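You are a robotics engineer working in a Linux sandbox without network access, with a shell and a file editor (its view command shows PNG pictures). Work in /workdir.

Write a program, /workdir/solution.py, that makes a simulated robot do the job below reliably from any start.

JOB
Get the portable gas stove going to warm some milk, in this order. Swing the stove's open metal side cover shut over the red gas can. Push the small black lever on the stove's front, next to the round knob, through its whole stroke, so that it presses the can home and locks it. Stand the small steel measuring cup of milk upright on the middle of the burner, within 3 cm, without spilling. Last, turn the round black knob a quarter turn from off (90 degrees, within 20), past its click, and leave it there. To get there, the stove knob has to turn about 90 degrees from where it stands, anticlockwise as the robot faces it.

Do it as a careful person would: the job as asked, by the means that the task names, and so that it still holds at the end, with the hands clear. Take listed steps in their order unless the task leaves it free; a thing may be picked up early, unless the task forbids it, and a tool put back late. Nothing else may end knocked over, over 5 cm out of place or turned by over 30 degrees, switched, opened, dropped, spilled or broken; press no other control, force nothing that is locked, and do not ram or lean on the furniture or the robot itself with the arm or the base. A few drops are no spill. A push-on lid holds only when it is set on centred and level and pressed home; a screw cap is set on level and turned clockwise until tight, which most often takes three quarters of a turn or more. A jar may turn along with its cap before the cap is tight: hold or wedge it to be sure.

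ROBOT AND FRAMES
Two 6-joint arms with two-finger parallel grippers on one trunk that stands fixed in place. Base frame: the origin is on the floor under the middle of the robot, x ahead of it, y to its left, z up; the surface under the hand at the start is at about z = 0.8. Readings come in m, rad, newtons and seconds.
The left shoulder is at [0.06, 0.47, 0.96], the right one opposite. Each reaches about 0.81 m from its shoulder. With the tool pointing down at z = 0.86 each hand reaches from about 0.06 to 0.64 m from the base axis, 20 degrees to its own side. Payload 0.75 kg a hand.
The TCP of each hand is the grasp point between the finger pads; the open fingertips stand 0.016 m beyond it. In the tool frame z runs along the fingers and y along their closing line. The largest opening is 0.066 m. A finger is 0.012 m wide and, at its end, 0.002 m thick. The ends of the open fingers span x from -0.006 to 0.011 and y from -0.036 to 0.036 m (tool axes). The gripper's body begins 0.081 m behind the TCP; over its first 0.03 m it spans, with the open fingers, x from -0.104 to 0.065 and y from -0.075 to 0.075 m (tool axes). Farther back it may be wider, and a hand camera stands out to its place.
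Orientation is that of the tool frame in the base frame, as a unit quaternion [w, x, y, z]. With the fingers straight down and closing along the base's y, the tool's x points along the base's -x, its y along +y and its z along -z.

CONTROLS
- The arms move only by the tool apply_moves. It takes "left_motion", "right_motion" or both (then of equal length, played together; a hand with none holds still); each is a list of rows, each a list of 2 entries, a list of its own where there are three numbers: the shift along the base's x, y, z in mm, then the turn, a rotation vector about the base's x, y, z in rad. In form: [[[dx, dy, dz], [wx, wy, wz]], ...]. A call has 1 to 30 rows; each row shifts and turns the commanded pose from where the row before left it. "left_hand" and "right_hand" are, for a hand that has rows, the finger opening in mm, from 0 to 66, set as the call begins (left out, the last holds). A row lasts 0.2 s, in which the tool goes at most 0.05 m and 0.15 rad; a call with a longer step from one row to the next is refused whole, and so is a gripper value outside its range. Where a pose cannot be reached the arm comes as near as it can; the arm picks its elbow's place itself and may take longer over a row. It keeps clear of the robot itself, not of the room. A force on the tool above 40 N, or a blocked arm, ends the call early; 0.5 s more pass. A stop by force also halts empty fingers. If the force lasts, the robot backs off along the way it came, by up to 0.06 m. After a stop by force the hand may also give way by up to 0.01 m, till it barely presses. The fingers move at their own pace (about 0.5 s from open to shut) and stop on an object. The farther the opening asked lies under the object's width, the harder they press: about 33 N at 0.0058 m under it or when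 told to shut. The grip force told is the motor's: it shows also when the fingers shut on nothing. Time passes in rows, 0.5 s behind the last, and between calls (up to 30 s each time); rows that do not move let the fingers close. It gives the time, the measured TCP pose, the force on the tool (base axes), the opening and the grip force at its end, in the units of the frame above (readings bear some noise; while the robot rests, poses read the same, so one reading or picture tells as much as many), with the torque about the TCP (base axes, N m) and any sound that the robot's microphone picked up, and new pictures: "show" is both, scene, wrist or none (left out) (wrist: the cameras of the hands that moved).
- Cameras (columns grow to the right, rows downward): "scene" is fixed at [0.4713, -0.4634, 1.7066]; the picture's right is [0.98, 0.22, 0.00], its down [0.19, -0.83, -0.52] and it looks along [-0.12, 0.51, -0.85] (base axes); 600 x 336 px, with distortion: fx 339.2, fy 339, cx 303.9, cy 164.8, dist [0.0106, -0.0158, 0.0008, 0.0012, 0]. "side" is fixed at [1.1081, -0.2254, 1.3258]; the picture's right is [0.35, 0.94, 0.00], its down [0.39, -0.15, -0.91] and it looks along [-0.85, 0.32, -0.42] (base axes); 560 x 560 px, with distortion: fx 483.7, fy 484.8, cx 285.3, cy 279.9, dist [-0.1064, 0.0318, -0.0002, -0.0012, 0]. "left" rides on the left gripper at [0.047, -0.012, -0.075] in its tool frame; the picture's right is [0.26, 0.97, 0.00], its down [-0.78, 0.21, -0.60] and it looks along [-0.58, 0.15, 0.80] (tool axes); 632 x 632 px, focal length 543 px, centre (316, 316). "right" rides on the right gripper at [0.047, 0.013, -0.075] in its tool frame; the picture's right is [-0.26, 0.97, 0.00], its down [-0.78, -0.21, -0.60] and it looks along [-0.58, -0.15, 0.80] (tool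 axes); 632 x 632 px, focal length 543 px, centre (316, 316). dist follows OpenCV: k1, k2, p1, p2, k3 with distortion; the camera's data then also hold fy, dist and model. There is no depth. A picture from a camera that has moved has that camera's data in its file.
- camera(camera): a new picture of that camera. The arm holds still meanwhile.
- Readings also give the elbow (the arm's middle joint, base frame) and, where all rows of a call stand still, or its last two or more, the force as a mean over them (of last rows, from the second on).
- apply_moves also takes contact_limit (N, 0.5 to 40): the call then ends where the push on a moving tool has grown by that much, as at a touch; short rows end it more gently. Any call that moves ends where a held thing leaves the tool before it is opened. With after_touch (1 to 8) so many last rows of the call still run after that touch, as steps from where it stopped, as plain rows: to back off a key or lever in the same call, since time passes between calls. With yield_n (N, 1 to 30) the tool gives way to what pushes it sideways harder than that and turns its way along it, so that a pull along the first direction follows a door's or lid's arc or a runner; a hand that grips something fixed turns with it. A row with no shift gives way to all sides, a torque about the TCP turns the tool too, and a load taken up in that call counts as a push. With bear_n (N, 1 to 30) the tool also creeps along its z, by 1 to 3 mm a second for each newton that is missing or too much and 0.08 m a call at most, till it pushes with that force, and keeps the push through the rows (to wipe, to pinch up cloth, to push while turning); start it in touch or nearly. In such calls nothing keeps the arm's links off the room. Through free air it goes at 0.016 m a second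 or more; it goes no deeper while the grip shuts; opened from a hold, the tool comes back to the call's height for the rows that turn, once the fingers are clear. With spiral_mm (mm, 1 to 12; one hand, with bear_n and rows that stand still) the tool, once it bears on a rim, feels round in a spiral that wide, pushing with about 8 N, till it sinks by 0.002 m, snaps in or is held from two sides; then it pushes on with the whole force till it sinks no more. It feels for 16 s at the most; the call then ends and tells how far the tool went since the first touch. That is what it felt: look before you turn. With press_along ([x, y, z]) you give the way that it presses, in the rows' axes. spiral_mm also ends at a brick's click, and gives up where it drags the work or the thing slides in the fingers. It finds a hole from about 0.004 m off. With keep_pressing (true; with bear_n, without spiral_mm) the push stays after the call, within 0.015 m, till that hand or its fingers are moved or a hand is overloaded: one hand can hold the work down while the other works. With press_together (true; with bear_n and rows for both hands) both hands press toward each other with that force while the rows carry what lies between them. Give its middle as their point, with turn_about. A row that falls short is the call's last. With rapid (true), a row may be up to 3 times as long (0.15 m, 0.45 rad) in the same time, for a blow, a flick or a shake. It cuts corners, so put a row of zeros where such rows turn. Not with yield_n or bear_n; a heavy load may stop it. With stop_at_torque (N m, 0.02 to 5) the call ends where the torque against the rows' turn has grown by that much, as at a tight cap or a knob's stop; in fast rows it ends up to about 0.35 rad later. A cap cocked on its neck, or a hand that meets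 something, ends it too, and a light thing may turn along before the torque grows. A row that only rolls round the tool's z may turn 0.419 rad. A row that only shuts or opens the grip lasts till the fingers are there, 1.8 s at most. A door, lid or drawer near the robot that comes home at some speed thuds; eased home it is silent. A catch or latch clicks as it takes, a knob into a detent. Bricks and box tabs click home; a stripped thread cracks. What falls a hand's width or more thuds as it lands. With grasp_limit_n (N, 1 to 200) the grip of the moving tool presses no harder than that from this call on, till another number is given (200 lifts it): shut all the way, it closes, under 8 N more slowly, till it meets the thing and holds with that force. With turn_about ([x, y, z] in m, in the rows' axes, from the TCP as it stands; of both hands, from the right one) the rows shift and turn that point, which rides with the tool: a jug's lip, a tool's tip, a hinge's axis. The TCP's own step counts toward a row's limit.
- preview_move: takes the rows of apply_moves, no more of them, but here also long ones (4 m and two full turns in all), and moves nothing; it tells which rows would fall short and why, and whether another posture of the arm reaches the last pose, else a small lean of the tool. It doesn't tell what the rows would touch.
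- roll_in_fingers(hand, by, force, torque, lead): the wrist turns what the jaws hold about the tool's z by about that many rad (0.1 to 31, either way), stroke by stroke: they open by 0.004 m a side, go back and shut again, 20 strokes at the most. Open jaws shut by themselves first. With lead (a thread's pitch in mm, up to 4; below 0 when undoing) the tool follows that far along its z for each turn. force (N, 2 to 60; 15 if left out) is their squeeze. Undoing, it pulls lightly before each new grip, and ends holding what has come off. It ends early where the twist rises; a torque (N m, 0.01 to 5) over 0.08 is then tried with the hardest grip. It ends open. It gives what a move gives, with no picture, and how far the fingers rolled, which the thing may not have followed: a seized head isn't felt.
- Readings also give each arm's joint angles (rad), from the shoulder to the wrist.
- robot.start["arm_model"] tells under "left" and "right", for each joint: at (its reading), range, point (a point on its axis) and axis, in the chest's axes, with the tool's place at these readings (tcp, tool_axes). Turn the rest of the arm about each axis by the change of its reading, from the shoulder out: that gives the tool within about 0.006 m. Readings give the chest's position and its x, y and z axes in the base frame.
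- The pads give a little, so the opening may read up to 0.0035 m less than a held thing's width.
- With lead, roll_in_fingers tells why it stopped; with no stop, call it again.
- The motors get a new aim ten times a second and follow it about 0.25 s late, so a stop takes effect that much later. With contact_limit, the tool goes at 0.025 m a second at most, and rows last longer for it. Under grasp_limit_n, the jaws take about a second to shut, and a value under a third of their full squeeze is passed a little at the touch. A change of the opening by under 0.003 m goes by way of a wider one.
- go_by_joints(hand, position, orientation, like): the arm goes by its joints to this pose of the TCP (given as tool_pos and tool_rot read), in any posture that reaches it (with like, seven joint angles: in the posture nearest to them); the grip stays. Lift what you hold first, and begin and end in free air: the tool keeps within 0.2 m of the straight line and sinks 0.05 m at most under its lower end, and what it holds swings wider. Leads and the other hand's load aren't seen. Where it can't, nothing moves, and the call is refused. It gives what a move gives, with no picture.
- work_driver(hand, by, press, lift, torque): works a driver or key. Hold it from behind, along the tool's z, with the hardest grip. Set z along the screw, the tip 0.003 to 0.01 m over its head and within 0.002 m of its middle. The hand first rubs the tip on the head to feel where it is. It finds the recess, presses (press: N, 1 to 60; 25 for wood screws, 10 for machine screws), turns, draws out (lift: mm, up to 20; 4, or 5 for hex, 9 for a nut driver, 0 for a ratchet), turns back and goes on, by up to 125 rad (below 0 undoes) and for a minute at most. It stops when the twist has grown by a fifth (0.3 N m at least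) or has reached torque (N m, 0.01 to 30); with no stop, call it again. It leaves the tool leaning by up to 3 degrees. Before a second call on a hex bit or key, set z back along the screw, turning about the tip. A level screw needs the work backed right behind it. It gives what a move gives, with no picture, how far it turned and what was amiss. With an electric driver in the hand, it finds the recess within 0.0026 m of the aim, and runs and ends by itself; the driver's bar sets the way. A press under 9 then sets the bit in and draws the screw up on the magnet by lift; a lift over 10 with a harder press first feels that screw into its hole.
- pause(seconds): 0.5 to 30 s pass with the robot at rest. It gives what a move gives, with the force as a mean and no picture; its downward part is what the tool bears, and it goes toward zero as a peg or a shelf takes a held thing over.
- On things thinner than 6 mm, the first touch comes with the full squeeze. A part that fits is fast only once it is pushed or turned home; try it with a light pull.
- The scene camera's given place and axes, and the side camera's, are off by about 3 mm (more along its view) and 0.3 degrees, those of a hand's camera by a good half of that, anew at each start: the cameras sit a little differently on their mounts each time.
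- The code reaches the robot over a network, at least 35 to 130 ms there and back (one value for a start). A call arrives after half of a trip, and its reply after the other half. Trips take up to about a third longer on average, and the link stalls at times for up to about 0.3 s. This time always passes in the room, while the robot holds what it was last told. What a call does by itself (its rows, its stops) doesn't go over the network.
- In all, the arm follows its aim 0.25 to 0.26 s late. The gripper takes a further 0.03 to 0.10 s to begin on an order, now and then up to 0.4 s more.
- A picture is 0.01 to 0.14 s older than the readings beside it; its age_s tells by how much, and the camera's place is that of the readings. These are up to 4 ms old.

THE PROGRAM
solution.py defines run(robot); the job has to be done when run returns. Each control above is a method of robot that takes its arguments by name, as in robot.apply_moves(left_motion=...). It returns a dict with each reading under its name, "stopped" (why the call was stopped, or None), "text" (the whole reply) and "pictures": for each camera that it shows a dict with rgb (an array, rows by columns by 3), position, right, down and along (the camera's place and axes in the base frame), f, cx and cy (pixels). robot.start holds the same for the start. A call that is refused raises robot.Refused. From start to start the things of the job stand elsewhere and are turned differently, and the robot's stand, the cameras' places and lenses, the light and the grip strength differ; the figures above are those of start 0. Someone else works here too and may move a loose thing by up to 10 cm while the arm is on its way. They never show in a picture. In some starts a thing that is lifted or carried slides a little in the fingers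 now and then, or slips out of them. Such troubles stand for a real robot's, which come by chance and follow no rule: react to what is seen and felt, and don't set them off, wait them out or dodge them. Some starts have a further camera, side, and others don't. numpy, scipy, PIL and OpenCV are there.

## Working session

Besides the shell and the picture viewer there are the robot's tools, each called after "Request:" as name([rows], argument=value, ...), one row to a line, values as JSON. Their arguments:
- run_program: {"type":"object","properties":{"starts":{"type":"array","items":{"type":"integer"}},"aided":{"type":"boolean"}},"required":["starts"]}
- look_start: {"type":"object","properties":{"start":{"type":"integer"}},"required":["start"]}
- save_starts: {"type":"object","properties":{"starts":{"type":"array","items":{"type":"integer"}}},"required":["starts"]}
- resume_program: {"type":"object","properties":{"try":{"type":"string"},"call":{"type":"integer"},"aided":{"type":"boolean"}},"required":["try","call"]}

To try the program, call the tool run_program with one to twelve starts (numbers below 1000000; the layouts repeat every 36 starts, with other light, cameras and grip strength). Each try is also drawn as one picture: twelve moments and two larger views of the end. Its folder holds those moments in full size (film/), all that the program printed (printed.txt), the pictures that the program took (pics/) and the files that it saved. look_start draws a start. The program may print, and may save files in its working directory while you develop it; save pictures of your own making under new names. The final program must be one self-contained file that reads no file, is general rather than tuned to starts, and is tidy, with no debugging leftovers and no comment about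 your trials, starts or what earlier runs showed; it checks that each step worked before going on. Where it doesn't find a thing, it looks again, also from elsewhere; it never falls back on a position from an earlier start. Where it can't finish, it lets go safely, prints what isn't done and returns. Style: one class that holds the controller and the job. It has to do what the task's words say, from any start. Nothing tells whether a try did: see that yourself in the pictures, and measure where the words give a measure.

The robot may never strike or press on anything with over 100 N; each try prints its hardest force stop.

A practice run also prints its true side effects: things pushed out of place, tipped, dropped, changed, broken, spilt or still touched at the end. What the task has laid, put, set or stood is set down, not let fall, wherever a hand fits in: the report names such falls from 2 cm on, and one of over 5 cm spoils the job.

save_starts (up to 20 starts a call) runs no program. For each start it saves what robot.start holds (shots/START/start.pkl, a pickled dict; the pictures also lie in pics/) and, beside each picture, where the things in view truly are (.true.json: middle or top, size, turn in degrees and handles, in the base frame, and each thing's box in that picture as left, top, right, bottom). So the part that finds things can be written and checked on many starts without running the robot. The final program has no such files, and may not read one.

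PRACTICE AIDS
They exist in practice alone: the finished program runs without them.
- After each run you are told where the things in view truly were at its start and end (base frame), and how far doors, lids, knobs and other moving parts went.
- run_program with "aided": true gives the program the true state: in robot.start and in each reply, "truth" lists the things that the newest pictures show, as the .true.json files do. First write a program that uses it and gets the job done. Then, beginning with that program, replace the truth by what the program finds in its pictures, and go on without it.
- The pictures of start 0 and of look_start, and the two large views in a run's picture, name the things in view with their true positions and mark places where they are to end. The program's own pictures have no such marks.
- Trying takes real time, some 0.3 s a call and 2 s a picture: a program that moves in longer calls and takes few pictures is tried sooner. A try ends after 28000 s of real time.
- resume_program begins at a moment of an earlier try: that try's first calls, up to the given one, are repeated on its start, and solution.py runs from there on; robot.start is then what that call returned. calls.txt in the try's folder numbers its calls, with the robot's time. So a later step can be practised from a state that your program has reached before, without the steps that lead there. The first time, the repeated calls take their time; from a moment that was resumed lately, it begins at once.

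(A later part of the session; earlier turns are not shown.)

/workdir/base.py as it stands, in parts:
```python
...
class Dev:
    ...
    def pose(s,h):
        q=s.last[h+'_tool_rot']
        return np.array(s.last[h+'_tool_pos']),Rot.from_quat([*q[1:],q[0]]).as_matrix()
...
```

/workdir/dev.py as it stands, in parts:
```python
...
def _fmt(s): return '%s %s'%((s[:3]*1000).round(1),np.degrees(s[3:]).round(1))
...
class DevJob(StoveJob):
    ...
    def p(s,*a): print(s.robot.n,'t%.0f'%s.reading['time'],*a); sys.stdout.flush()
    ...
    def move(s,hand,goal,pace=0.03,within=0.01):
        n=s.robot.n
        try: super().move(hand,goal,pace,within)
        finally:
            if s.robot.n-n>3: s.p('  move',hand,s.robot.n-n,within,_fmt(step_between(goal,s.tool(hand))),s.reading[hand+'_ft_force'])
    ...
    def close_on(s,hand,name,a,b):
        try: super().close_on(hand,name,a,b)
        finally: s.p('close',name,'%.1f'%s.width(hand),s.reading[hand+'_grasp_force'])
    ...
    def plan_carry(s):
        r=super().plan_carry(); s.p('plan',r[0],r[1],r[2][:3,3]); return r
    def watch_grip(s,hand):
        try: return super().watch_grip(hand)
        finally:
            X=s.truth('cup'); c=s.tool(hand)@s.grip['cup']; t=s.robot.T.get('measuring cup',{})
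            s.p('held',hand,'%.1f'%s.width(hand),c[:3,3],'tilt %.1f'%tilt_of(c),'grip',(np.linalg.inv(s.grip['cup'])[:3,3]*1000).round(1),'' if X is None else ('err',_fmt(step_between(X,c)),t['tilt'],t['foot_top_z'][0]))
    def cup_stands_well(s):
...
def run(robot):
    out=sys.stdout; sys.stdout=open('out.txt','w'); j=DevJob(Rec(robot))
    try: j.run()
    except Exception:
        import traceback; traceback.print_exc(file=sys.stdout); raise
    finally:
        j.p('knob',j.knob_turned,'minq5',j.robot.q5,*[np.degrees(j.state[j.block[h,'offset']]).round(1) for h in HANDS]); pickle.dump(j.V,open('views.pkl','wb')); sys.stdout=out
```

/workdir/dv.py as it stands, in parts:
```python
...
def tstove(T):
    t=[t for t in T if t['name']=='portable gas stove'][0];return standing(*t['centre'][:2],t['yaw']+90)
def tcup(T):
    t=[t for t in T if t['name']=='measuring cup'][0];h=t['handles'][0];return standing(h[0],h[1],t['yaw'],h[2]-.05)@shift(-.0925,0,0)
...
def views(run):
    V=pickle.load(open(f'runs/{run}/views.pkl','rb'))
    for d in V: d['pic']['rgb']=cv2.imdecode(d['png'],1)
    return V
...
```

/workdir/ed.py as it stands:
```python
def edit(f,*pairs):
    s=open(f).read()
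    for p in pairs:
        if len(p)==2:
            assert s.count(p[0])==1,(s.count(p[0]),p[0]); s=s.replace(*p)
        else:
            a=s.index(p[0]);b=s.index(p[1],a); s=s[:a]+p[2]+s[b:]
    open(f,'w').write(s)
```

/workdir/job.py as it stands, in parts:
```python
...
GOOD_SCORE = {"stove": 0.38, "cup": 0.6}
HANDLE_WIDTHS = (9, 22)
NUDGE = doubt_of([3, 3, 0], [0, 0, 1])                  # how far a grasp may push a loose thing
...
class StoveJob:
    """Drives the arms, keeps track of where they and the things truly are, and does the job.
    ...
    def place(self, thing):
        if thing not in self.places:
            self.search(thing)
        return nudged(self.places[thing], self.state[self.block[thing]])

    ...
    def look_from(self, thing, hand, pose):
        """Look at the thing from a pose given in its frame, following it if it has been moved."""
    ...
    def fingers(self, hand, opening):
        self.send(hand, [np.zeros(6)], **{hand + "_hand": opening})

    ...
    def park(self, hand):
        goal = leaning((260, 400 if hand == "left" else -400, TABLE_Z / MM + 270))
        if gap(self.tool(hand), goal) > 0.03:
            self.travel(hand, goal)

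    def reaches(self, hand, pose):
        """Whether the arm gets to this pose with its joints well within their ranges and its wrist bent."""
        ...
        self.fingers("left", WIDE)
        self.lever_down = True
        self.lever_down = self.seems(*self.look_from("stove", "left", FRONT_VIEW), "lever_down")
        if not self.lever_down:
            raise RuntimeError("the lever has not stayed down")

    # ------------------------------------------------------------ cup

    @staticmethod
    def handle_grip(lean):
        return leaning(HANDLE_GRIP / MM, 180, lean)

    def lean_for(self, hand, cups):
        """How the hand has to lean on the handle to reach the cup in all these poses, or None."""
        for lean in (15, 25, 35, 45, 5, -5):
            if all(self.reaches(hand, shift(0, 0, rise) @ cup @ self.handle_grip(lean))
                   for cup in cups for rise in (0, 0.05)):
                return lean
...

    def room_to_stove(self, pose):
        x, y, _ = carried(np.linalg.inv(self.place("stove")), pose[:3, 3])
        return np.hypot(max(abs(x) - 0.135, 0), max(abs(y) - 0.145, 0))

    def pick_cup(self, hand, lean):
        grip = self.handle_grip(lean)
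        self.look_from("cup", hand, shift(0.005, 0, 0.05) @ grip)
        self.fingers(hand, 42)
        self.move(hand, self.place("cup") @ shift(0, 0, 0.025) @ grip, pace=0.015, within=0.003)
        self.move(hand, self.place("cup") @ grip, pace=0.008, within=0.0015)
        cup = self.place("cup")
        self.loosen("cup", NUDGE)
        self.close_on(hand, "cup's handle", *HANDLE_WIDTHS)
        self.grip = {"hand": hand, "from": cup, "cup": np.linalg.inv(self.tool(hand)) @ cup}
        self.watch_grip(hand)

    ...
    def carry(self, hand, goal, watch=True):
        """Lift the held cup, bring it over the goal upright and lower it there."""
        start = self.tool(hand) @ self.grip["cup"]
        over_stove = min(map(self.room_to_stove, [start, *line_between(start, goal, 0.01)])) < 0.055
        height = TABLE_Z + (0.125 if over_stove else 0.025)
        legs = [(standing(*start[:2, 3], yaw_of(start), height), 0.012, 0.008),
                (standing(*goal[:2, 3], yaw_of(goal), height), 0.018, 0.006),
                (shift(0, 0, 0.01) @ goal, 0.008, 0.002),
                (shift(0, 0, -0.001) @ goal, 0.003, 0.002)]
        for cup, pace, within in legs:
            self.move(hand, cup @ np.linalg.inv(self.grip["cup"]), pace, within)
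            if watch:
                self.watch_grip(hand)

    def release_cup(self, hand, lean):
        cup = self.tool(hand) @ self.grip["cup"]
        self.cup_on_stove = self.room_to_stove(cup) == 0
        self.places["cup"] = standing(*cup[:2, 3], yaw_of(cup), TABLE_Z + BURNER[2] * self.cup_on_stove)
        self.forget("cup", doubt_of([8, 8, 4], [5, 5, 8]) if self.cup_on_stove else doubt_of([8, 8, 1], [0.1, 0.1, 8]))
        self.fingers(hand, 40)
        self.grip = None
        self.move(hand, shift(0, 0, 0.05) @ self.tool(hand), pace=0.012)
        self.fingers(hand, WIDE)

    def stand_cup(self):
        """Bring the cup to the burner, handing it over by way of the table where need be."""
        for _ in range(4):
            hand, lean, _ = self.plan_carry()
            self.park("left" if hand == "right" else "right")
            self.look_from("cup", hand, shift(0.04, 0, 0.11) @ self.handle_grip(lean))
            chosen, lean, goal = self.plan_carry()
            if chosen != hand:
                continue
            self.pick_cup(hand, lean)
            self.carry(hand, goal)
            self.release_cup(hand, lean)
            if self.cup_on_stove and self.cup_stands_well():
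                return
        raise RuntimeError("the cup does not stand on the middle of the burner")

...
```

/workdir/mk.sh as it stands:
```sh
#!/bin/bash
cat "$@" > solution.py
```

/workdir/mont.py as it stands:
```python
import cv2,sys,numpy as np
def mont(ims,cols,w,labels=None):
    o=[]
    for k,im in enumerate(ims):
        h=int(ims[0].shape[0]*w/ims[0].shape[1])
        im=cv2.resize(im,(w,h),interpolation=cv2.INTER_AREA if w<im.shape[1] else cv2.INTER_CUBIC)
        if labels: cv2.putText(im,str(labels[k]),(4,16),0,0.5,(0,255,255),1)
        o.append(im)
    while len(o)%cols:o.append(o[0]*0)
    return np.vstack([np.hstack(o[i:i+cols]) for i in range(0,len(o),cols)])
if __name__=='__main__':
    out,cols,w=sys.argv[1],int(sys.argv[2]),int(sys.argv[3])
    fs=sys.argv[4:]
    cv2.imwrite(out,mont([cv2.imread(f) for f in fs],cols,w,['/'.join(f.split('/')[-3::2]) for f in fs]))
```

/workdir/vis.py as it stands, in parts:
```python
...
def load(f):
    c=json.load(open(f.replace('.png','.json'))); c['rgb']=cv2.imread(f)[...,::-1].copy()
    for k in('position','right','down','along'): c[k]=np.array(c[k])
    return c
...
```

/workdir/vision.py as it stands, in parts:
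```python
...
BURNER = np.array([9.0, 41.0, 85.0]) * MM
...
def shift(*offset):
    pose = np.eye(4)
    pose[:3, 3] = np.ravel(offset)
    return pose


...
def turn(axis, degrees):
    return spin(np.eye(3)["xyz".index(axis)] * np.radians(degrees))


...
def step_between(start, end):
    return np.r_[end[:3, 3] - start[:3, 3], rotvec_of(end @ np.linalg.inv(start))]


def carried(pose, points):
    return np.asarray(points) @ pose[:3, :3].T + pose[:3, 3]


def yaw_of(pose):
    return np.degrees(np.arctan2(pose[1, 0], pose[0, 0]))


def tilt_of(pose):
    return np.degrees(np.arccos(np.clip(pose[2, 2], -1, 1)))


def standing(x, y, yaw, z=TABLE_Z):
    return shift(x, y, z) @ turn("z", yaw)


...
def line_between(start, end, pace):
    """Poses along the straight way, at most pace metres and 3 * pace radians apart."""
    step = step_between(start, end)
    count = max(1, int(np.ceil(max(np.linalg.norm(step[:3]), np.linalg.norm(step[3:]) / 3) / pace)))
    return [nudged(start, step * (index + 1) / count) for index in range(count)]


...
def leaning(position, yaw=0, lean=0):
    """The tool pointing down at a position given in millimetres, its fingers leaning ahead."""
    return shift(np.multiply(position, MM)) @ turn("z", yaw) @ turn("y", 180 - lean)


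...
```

```bash
cd /workdir && sed -n '83,88p' runs/011_start103/calls.txt | cut -c1-260; ls runs/011_start103/film; python3 - <<'E'
from dv import *
ims=[];lab=[]
for run,ns in(('011_start103',(84,86,98,118)),('011_start107',(58,62,91,96))):
    for d in views(run):
        if d['n'] in ns: ims.append(d['pic']['rgb'][...,::-1]);lab.append(f'{run} {d["n"]}')
f=sorted(glob.glob('runs/011_start103/pics/*086*'));print(f)
ims.insert(1,cv2.imread(f[0]));lab.insert(1,'86')
cv2.imwrite('v/a.png',mont(ims,4,360,lab))
E
```

```text
83 120.8 s apply_moves
84 121.6 s apply_moves
85 124.5 s apply_moves
86 125.4 s apply_moves
87 126.2 s apply_moves
88 127.2 s apply_moves
00_0s.png
01_13s.png
02_32s.png
03_49s.png
04_69s.png
05_90s.png
06_115s.png
07_134s.png
08_162s.png
09_190s.png
10_222s.png
11_248s.png
[]Traceback (most recent call last):
  File "<stdin>", line 7, in <module>
IndexError: list index out of range
```

View /workdir/v/a.png

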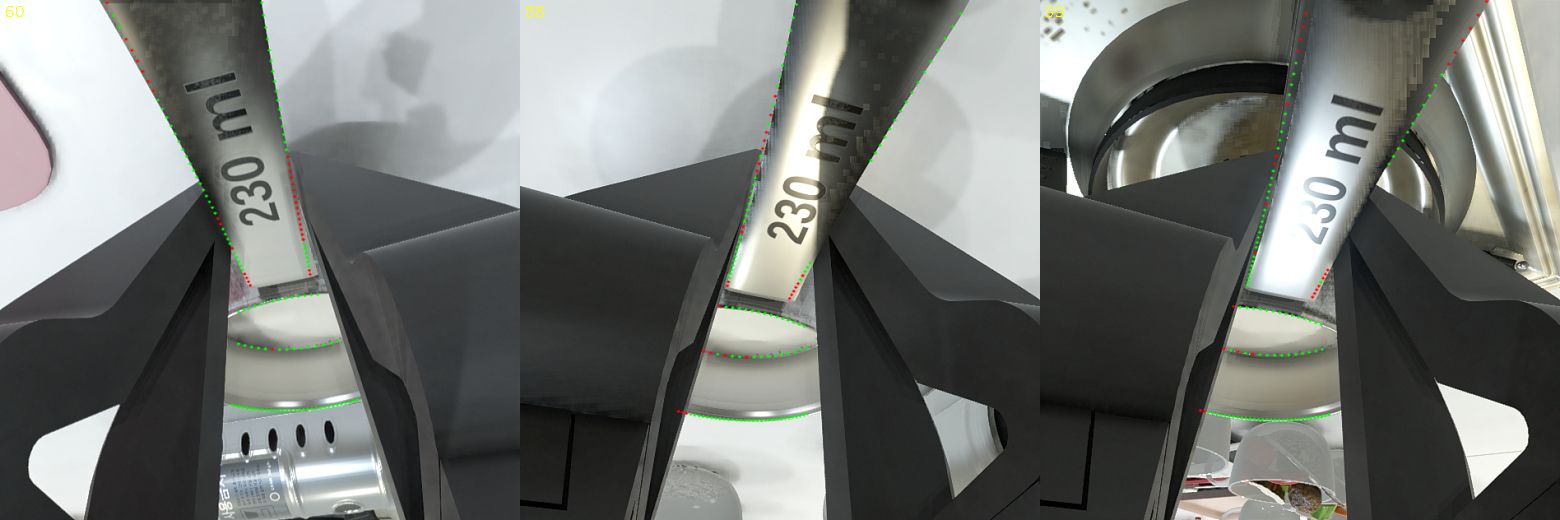

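```bash
cd /workdir && ls runs/011_start103/pics | tr '\n' ' '; python3 - <<'E'
from dv import *
ims=[];lab=[]
for run,ns in(('011_start103',(84,98,114,118)),('011_start107',(58,62,91,96))):
    for d in views(run):
        if d['n'] in ns: ims.append(d['pic']['rgb'][...,::-1]);lab.append(f'{run} {d["n"]}')
cv2.imwrite('v/a.png',mont(ims,4,360,lab))
E
```

```text
000_left.json 000_left.png 000_right.json 000_right.png 000_scene.json 000_scene.png 000_side.json 000_side.png 006_scene.json 006_scene.png 010_left.json 010_left.png 012_left.json 012_left.png 023_left.json 023_left.png 026_left.json 026_left.png 029_left.json 029_left.png 044_left.json 044_left.png 048_scene.json 048_scene.png 052_right.json 052_right.png 054_right.json 054_right.png 065_right.json 065_right.png 067_right.json 067_right.png 071_right.json 071_right.png 074_right.json 074_right.png 078_right.json 078_right.png 088_left.json 088_left.png 090_left.json 090_left.png 102_left.json 102_left.png 104_left.json 104_left.png 114_scene.json 114_scene.png 115_side.json 115_side.png 120_right.json 120_right.png 122_right.json 122_right.png 133_right.json 133_right.png 138_right.json 138_right.png 142_right.json 142_right.png 145_right.json 145_right.png 147_right.json 147_right.png 156_left.json 156_left.png 158_left.json 158_left.png 165_left.json 165_left.png 168_left.json 168_left.png 172_left.json 172_left.png 177_left.json 177_left.png 180_left.json 180_left.png 186_left.json 186_left.png 190_left.json 190_left.png 
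```

View /workdir/v/a.png

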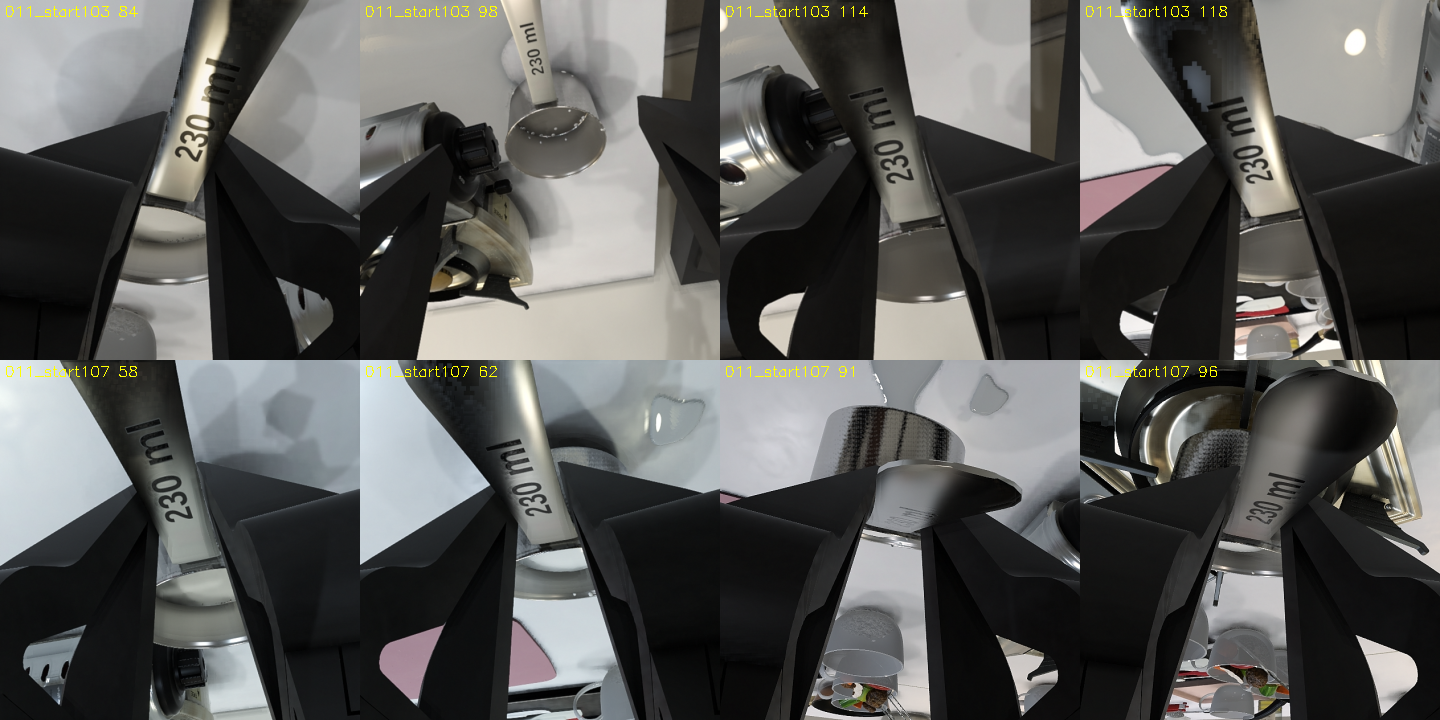

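```bash
cd /workdir && cp job.py job_handle.py && cp vision.py vision_handle.py && python3 - <<'E'
from ed import edit
edit('job.py',
('    @staticmethod\n    def handle_grip','    def room_to_stove','''    def grip_for(self, hand, cup, goal):
        """A pinch on the cup's wall, in the cup's frame, with which the hand reaches both poses, or None."""
        shoulder = self.chains[hand]["point"][1]
        ahead = sum(-carried(np.linalg.inv(pose), shoulder) for pose in (cup, goal))
        yaw = np.degrees(np.arctan2(ahead[1], ahead[0]))
        for lean in (0, 10, 20):
            grip = turn("z", yaw) @ leaning((0, np.copysign(37.3, yaw), 46), 0, lean)
            if all(self.reaches(hand, shift(0, 0, rise) @ pose @ grip) for pose in (cup, goal) for rise in (0, 0.05)):
                return grip
        return None

    def plan_carry(self):
        """The hand, its grip and the cup's goal: the burner, else a spot from where the left hand can go on."""
        stove, cup = self.place("stove"), self.place("cup")
        burner = stove @ shift(BURNER) @ turn("z", yaw_of(cup) - yaw_of(stove))
        grip = self.grip_for("left", cup, burner)
        if grip is not None:
            return "left", grip, burner
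        for x, y in product((0.41, 0.38), (0, -0.04, -0.08)):
            between = standing(x, y, yaw_of(cup))
            if self.room_to_stove(between) > 0.09 and self.grip_for("left", between, burner) is not None:
                grip = self.grip_for("right", cup, between)
                if grip is not None:
                    return "right", grip, between
        raise RuntimeError("the cup is out of reach")

'''),
('    def pick_cup','        self.move(hand, self.place("cup") @ grip,','''    def pick_cup(self, hand, grip):
        self.look_from("cup", hand, shift(-grip[0, 3], -grip[1, 3], 0.05) @ grip @ shift(0.035, 0, 0))
        self.fingers(hand, 24)
        self.move(hand, self.place("cup") @ shift(0, 0, 0.035) @ grip, pace=0.015, within=0.002)
'''),
('''self.close_on(hand, "cup's handle", *HANDLE_WIDTHS)''','self.close_on(hand, "cup", -4, 7)'),
('HANDLE_WIDTHS = (9, 22)','HANDLE_WIDTHS = (-9, 22)'),
('        over_stove = min','                (shift(0, 0, 0.01) @ goal','''        way = [standing(*pose[:2, 3], yaw_of(pose)) for pose in (start, *line_between(start, goal, 0.005))]
        near = [index for index, pose in enumerate(way) if self.room_to_stove(pose) < 0.06]
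        low, high = shift(0, 0, 0.025), shift(0, 0, 0.122)
        corners = [low @ way[0], low @ way[-1]]
        if near:
            corners = [low @ way[0], low @ way[near[0]]][:2 * (near[0] > 0)] + [high @ way[near[0]], high @ way[-1]]
        legs = [*((corner, 0.015, 0.006) for corner in corners),
'''),
('def release_cup(self, hand, lean)','def release_cup(self, hand)'),
('self.fingers(hand, 40)','self.fingers(hand, 24)'),
('            hand, lean, _ = self.plan_carry()','            if self.cup_on_stove and self.cup_st','''            hand, grip, _ = self.plan_carry()
            self.park("left" if hand == "right" else "right")
            self.look_from("cup", hand, shift(-grip[0, 3], -grip[1, 3], 0.11) @ grip @ shift(0.08, 0, 0))
            chosen, grip, goal = self.plan_carry()
            if chosen != hand:
                continue
            self.pick_cup(hand, grip)
            self.carry(hand, goal)
            self.release_cup(hand)
'''))
edit('dev.py',("s.p('plan',r[0],r[1],r[2][:3,3])","s.p('plan',r[0],'lean %.0f'%(180-tilt_of(r[1])),r[2][:3,3])"),
("'' if X is None else ('err',_fmt(step_between(X,c)),t['tilt'],t['foot_top_z'][0]))","'' if X is None else 'err %s true tilt %s foot %s'%(_fmt(step_between(X,c)),t['tilt'],t['foot_top_z'][0]))"),
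("traceback.print_exc(file=sys.stdout); raise","traceback.print_exc(file=sys.stdout); print('CRASH',file=out)"))
E
cat > show.sh <<'E'
#!/bin/bash
for r in "$@"; do echo == $r; sed -n '/spot cup/,/stands True/p' $r/out.txt | sed 's/  */ /g; s/innov.* at / /; s/grip \[[^]]*\]//' | grep -v '!!.*None' | uniq -f2 | cut -c1-170; done
E
chmod +x show.sh; ./mk.sh vision.py job.py dev.py && python3 - <<'E'
from solution import *
import json,glob
from dv import tcup,tstove
class R: pass
for n in range(36):
    r=R();r.start=pickle.load(open(f'shots/{n}/start.pkl','rb'));T=sum([json.load(open(g))['things'] for g in glob.glob(f'shots/{n}/pics/*.true.json')],[])
    j=StoveJob(r);j.places=dict(cup=tcup(T),stove=tstove(T))
    try: h,g,goal=j.plan_carry();print(n,tcup(T)[:2,3].round(2),h[0],round(180-tilt_of(g)),end=' | ')
    except RuntimeError: print(n,tcup(T)[:2,3].round(2),'NONE',end=' | ')
E
```

```text
0 [ 0.45 -0.18] r 10 | 1 [ 0.42 -0.13] r 10 | 2 [ 0.33 -0.02] l 0 | 3 [0.47 0.08] l 0 | 4 [ 0.45 -0.06] r 10 | 5 [ 0.43 -0.04] l 20 | 6 [ 0.35 -0.08] l 20 | 7 [ 0.4  -0.01] l 10 | 8 [ 0.35 -0.11] r 10 | 9 [ 0.48 -0.08] r 10 | 10 [ 0.36 -0.2 ] r 10 | 11 [ 0.4  -0.13] r 10 | 12 [0.46 0.04] l 20 | 13 [ 0.39 -0.13] r 10 | 14 [ 0.49 -0.03] r 20 | 15 [0.43 0.01] l 10 | 16 [0.35 0.01] l 0 | 17 [0.42 0.01] l 10 | 18 [ 0.38 -0.19] r 10 | 19 [ 0.48 -0.09] r 10 | 20 [0.43 0.01] l 10 | 21 [0.43 0.09] l 0 | 22 [ 0.44 -0.19] r 10 | 23 [ 0.32 -0.21] r 10 | 24 [0.41 0.  ] l 20 | 25 [ 0.48 -0.05] r 10 | 26 [ 0.43 -0.15] r 10 | 27 [ 0.52 -0.09] r 10 | 28 [0.5  0.02] l 20 | 29 [ 0.31 -0.06] l 10 | 30 [ 0.39 -0.17] r 10 | 31 [ 0.37 -0.14] r 10 | 32 [ 0.38 -0.12] r 10 | 33 [ 0.45 -0.16] r 10 | 34 [ 0.41 -0.15] r 10 | 35 [0.37 0.03] l 0 | 
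```

Request:
run_program(starts=[103,107], aided=true)

```text
start 103: the program ran to its end; ended at 244 s after 185 calls; force stops 0; side effects: none; picture: runs/012_start103/film.png
truly, at the start (base frame, m): gas can cover middle [0.507, 0.215, 0.929], turned to 108.0 degrees (shut 0.0, open 108.0); gas can lever middle [0.384, 0.217, 0.854], slid to 0.0001 (shut 0.0, open 0.024); measuring cup middle [0.367, -0.188, 0.826], turned -90.0 degrees; stove burner top [0.509, 0.291, 0.894], turned -90.0 degrees; stove knob middle [0.376, 0.149, 0.84], turned to 0.0 degrees (shut 0.0, open 170.0); portable gas stove middle [0.5, 0.25, 0.852], turned -90.0 degrees; butane can middle [0.511, 0.147, 0.844], turned -90.0 degrees; can pusher middle [0.582, 0.159, 0.835], slid to 0.0 (shut 0.0, open 0.006)
truly, at the end (base frame, m): gas can cover middle [0.507, 0.142, 0.867], turned to -0.0 degrees (shut 0.0, open 108.0); gas can lever middle [0.385, 0.22, 0.83], slid to 0.0238 (shut 0.0, open 0.024); measuring cup middle [0.524, 0.252, 0.911], turned -78.0 degrees; stove knob middle [0.376, 0.153, 0.84], turned to 88.1 degrees (shut 0.0, open 170.0); portable gas stove middle [0.501, 0.252, 0.852], turned -90.0 degrees; kitchen timer dial middle [0.525, -0.575, 0.848], turned to 0.0 degrees (shut 0.0, open 355.0); kitchen timer middle [0.525, -0.575, 0.817], turned -80.0 degrees; butane can middle [0.506, 0.149, 0.844], turned -90.0 degrees; linen drawer middle [0.413, -0.593, 0.702], slid to 0.0 (shut 0.0, open 0.33)
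truly, parts that move: gas can cover turns from 0 (shut) to 108 (open) degrees: 108 at the start, -0 to 108 on the way, -0 at the end; gas can lever slides from 0 (shut) to 24 (open) mm: 0.1 at the start, -0 to 24 on the way, 23.8 at the end; stove knob turns from 0 (shut) to 170 (open) degrees: 0 at the start, 0 to 96.2 on the way, 88.1 at the end; can pusher slides from 0 (shut) to 6 (open) mm: 0 at the start, 0 to 6 on the way, 6 at the end; kitchen timer dial turns from 0 (shut) to 355 (open) degrees: 0 at the start, 0 to 0 on the way, 0 at the end; linen drawer slides from 0 (shut) to 330 (open) mm: 0 at the start, 0 to 0 on the way, 0 at the end

start 107: the program ran to its end; ended at 170 s after 126 calls; force stops 0; side effects: none; picture: runs/012_start107/film.png
truly, at the start (base frame, m): gas can cover middle [0.558, 0.265, 0.929], turned to 108.0 degrees (shut 0.0, open 108.0); gas can lever middle [0.435, 0.267, 0.854], slid to 0.0001 (shut 0.0, open 0.024); measuring cup middle [0.374, -0.018, 0.826], turned -90.0 degrees; stove burner top [0.559, 0.341, 0.894], turned -90.0 degrees; stove knob middle [0.426, 0.199, 0.84], turned to 0.0 degrees (shut 0.0, open 170.0); portable gas stove middle [0.55, 0.3, 0.852], turned -90.0 degrees; butane can middle [0.562, 0.197, 0.844], turned -90.0 degrees; can pusher middle [0.632, 0.209, 0.835], slid to 0.0 (shut 0.0, open 0.006); utensil drawer middle [0.463, -0.084, 0.702], slid to 0.0 (shut 0.0, open 0.33)
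truly, at the end (base frame, m): gas can cover middle [0.557, 0.189, 0.867], turned to -0.0 degrees (shut 0.0, open 108.0); gas can lever middle [0.434, 0.266, 0.83], slid to 0.0238 (shut 0.0, open 0.024); measuring cup middle [0.555, 0.302, 0.911], turned -94.0 degrees; stove knob middle [0.426, 0.199, 0.84], turned to 90.1 degrees (shut 0.0, open 170.0); portable gas stove middle [0.55, 0.3, 0.852], turned -90.0 degrees; kitchen timer dial middle [0.575, -0.525, 0.848], turned to 0.0 degrees (shut 0.0, open 355.0); cutlery drawer middle [0.463, 0.375, 0.702], slid to 0.0 (shut 0.0, open 0.33); kitchen timer middle [0.575, -0.525, 0.817], turned -80.0 degrees; butane can middle [0.556, 0.197, 0.844], turned -90.0 degrees; linen drawer middle [0.463, -0.543, 0.702], slid to 0.0 (shut 0.0, open 0.33)
truly, parts that move: gas can cover turns from 0 (shut) to 108 (open) degrees: 108 at the start, -0 to 108 on the way, -0 at the end; gas can lever slides from 0 (shut) to 24 (open) mm: 0.1 at the start, 0.1 to 24 on the way, 23.8 at the end; stove knob turns from 0 (shut) to 170 (open) degrees: 0 at the start, 0 to 90.2 on the way, 90.1 at the end; can pusher slides from 0 (shut) to 6 (open) mm: 0 at the start, 0 to 6 on the way, 6 at the end; utensil drawer slides from 0 (shut) to 330 (open) mm: 0 at the start, 0 to 0 on the way, 0 at the end; cutlery drawer slides from 0 (shut) to 330 (open) mm: 0 at the start, 0 to 0 on the way, 0 at the end; kitchen timer dial turns from 0 (shut) to 355 (open) degrees: 0 at the start, 0 to 0 on the way, 0 at the end; linen drawer slides from 0 (shut) to 330 (open) mm: 0 at the start, 0 to 0 on the way, 0 at the end
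```

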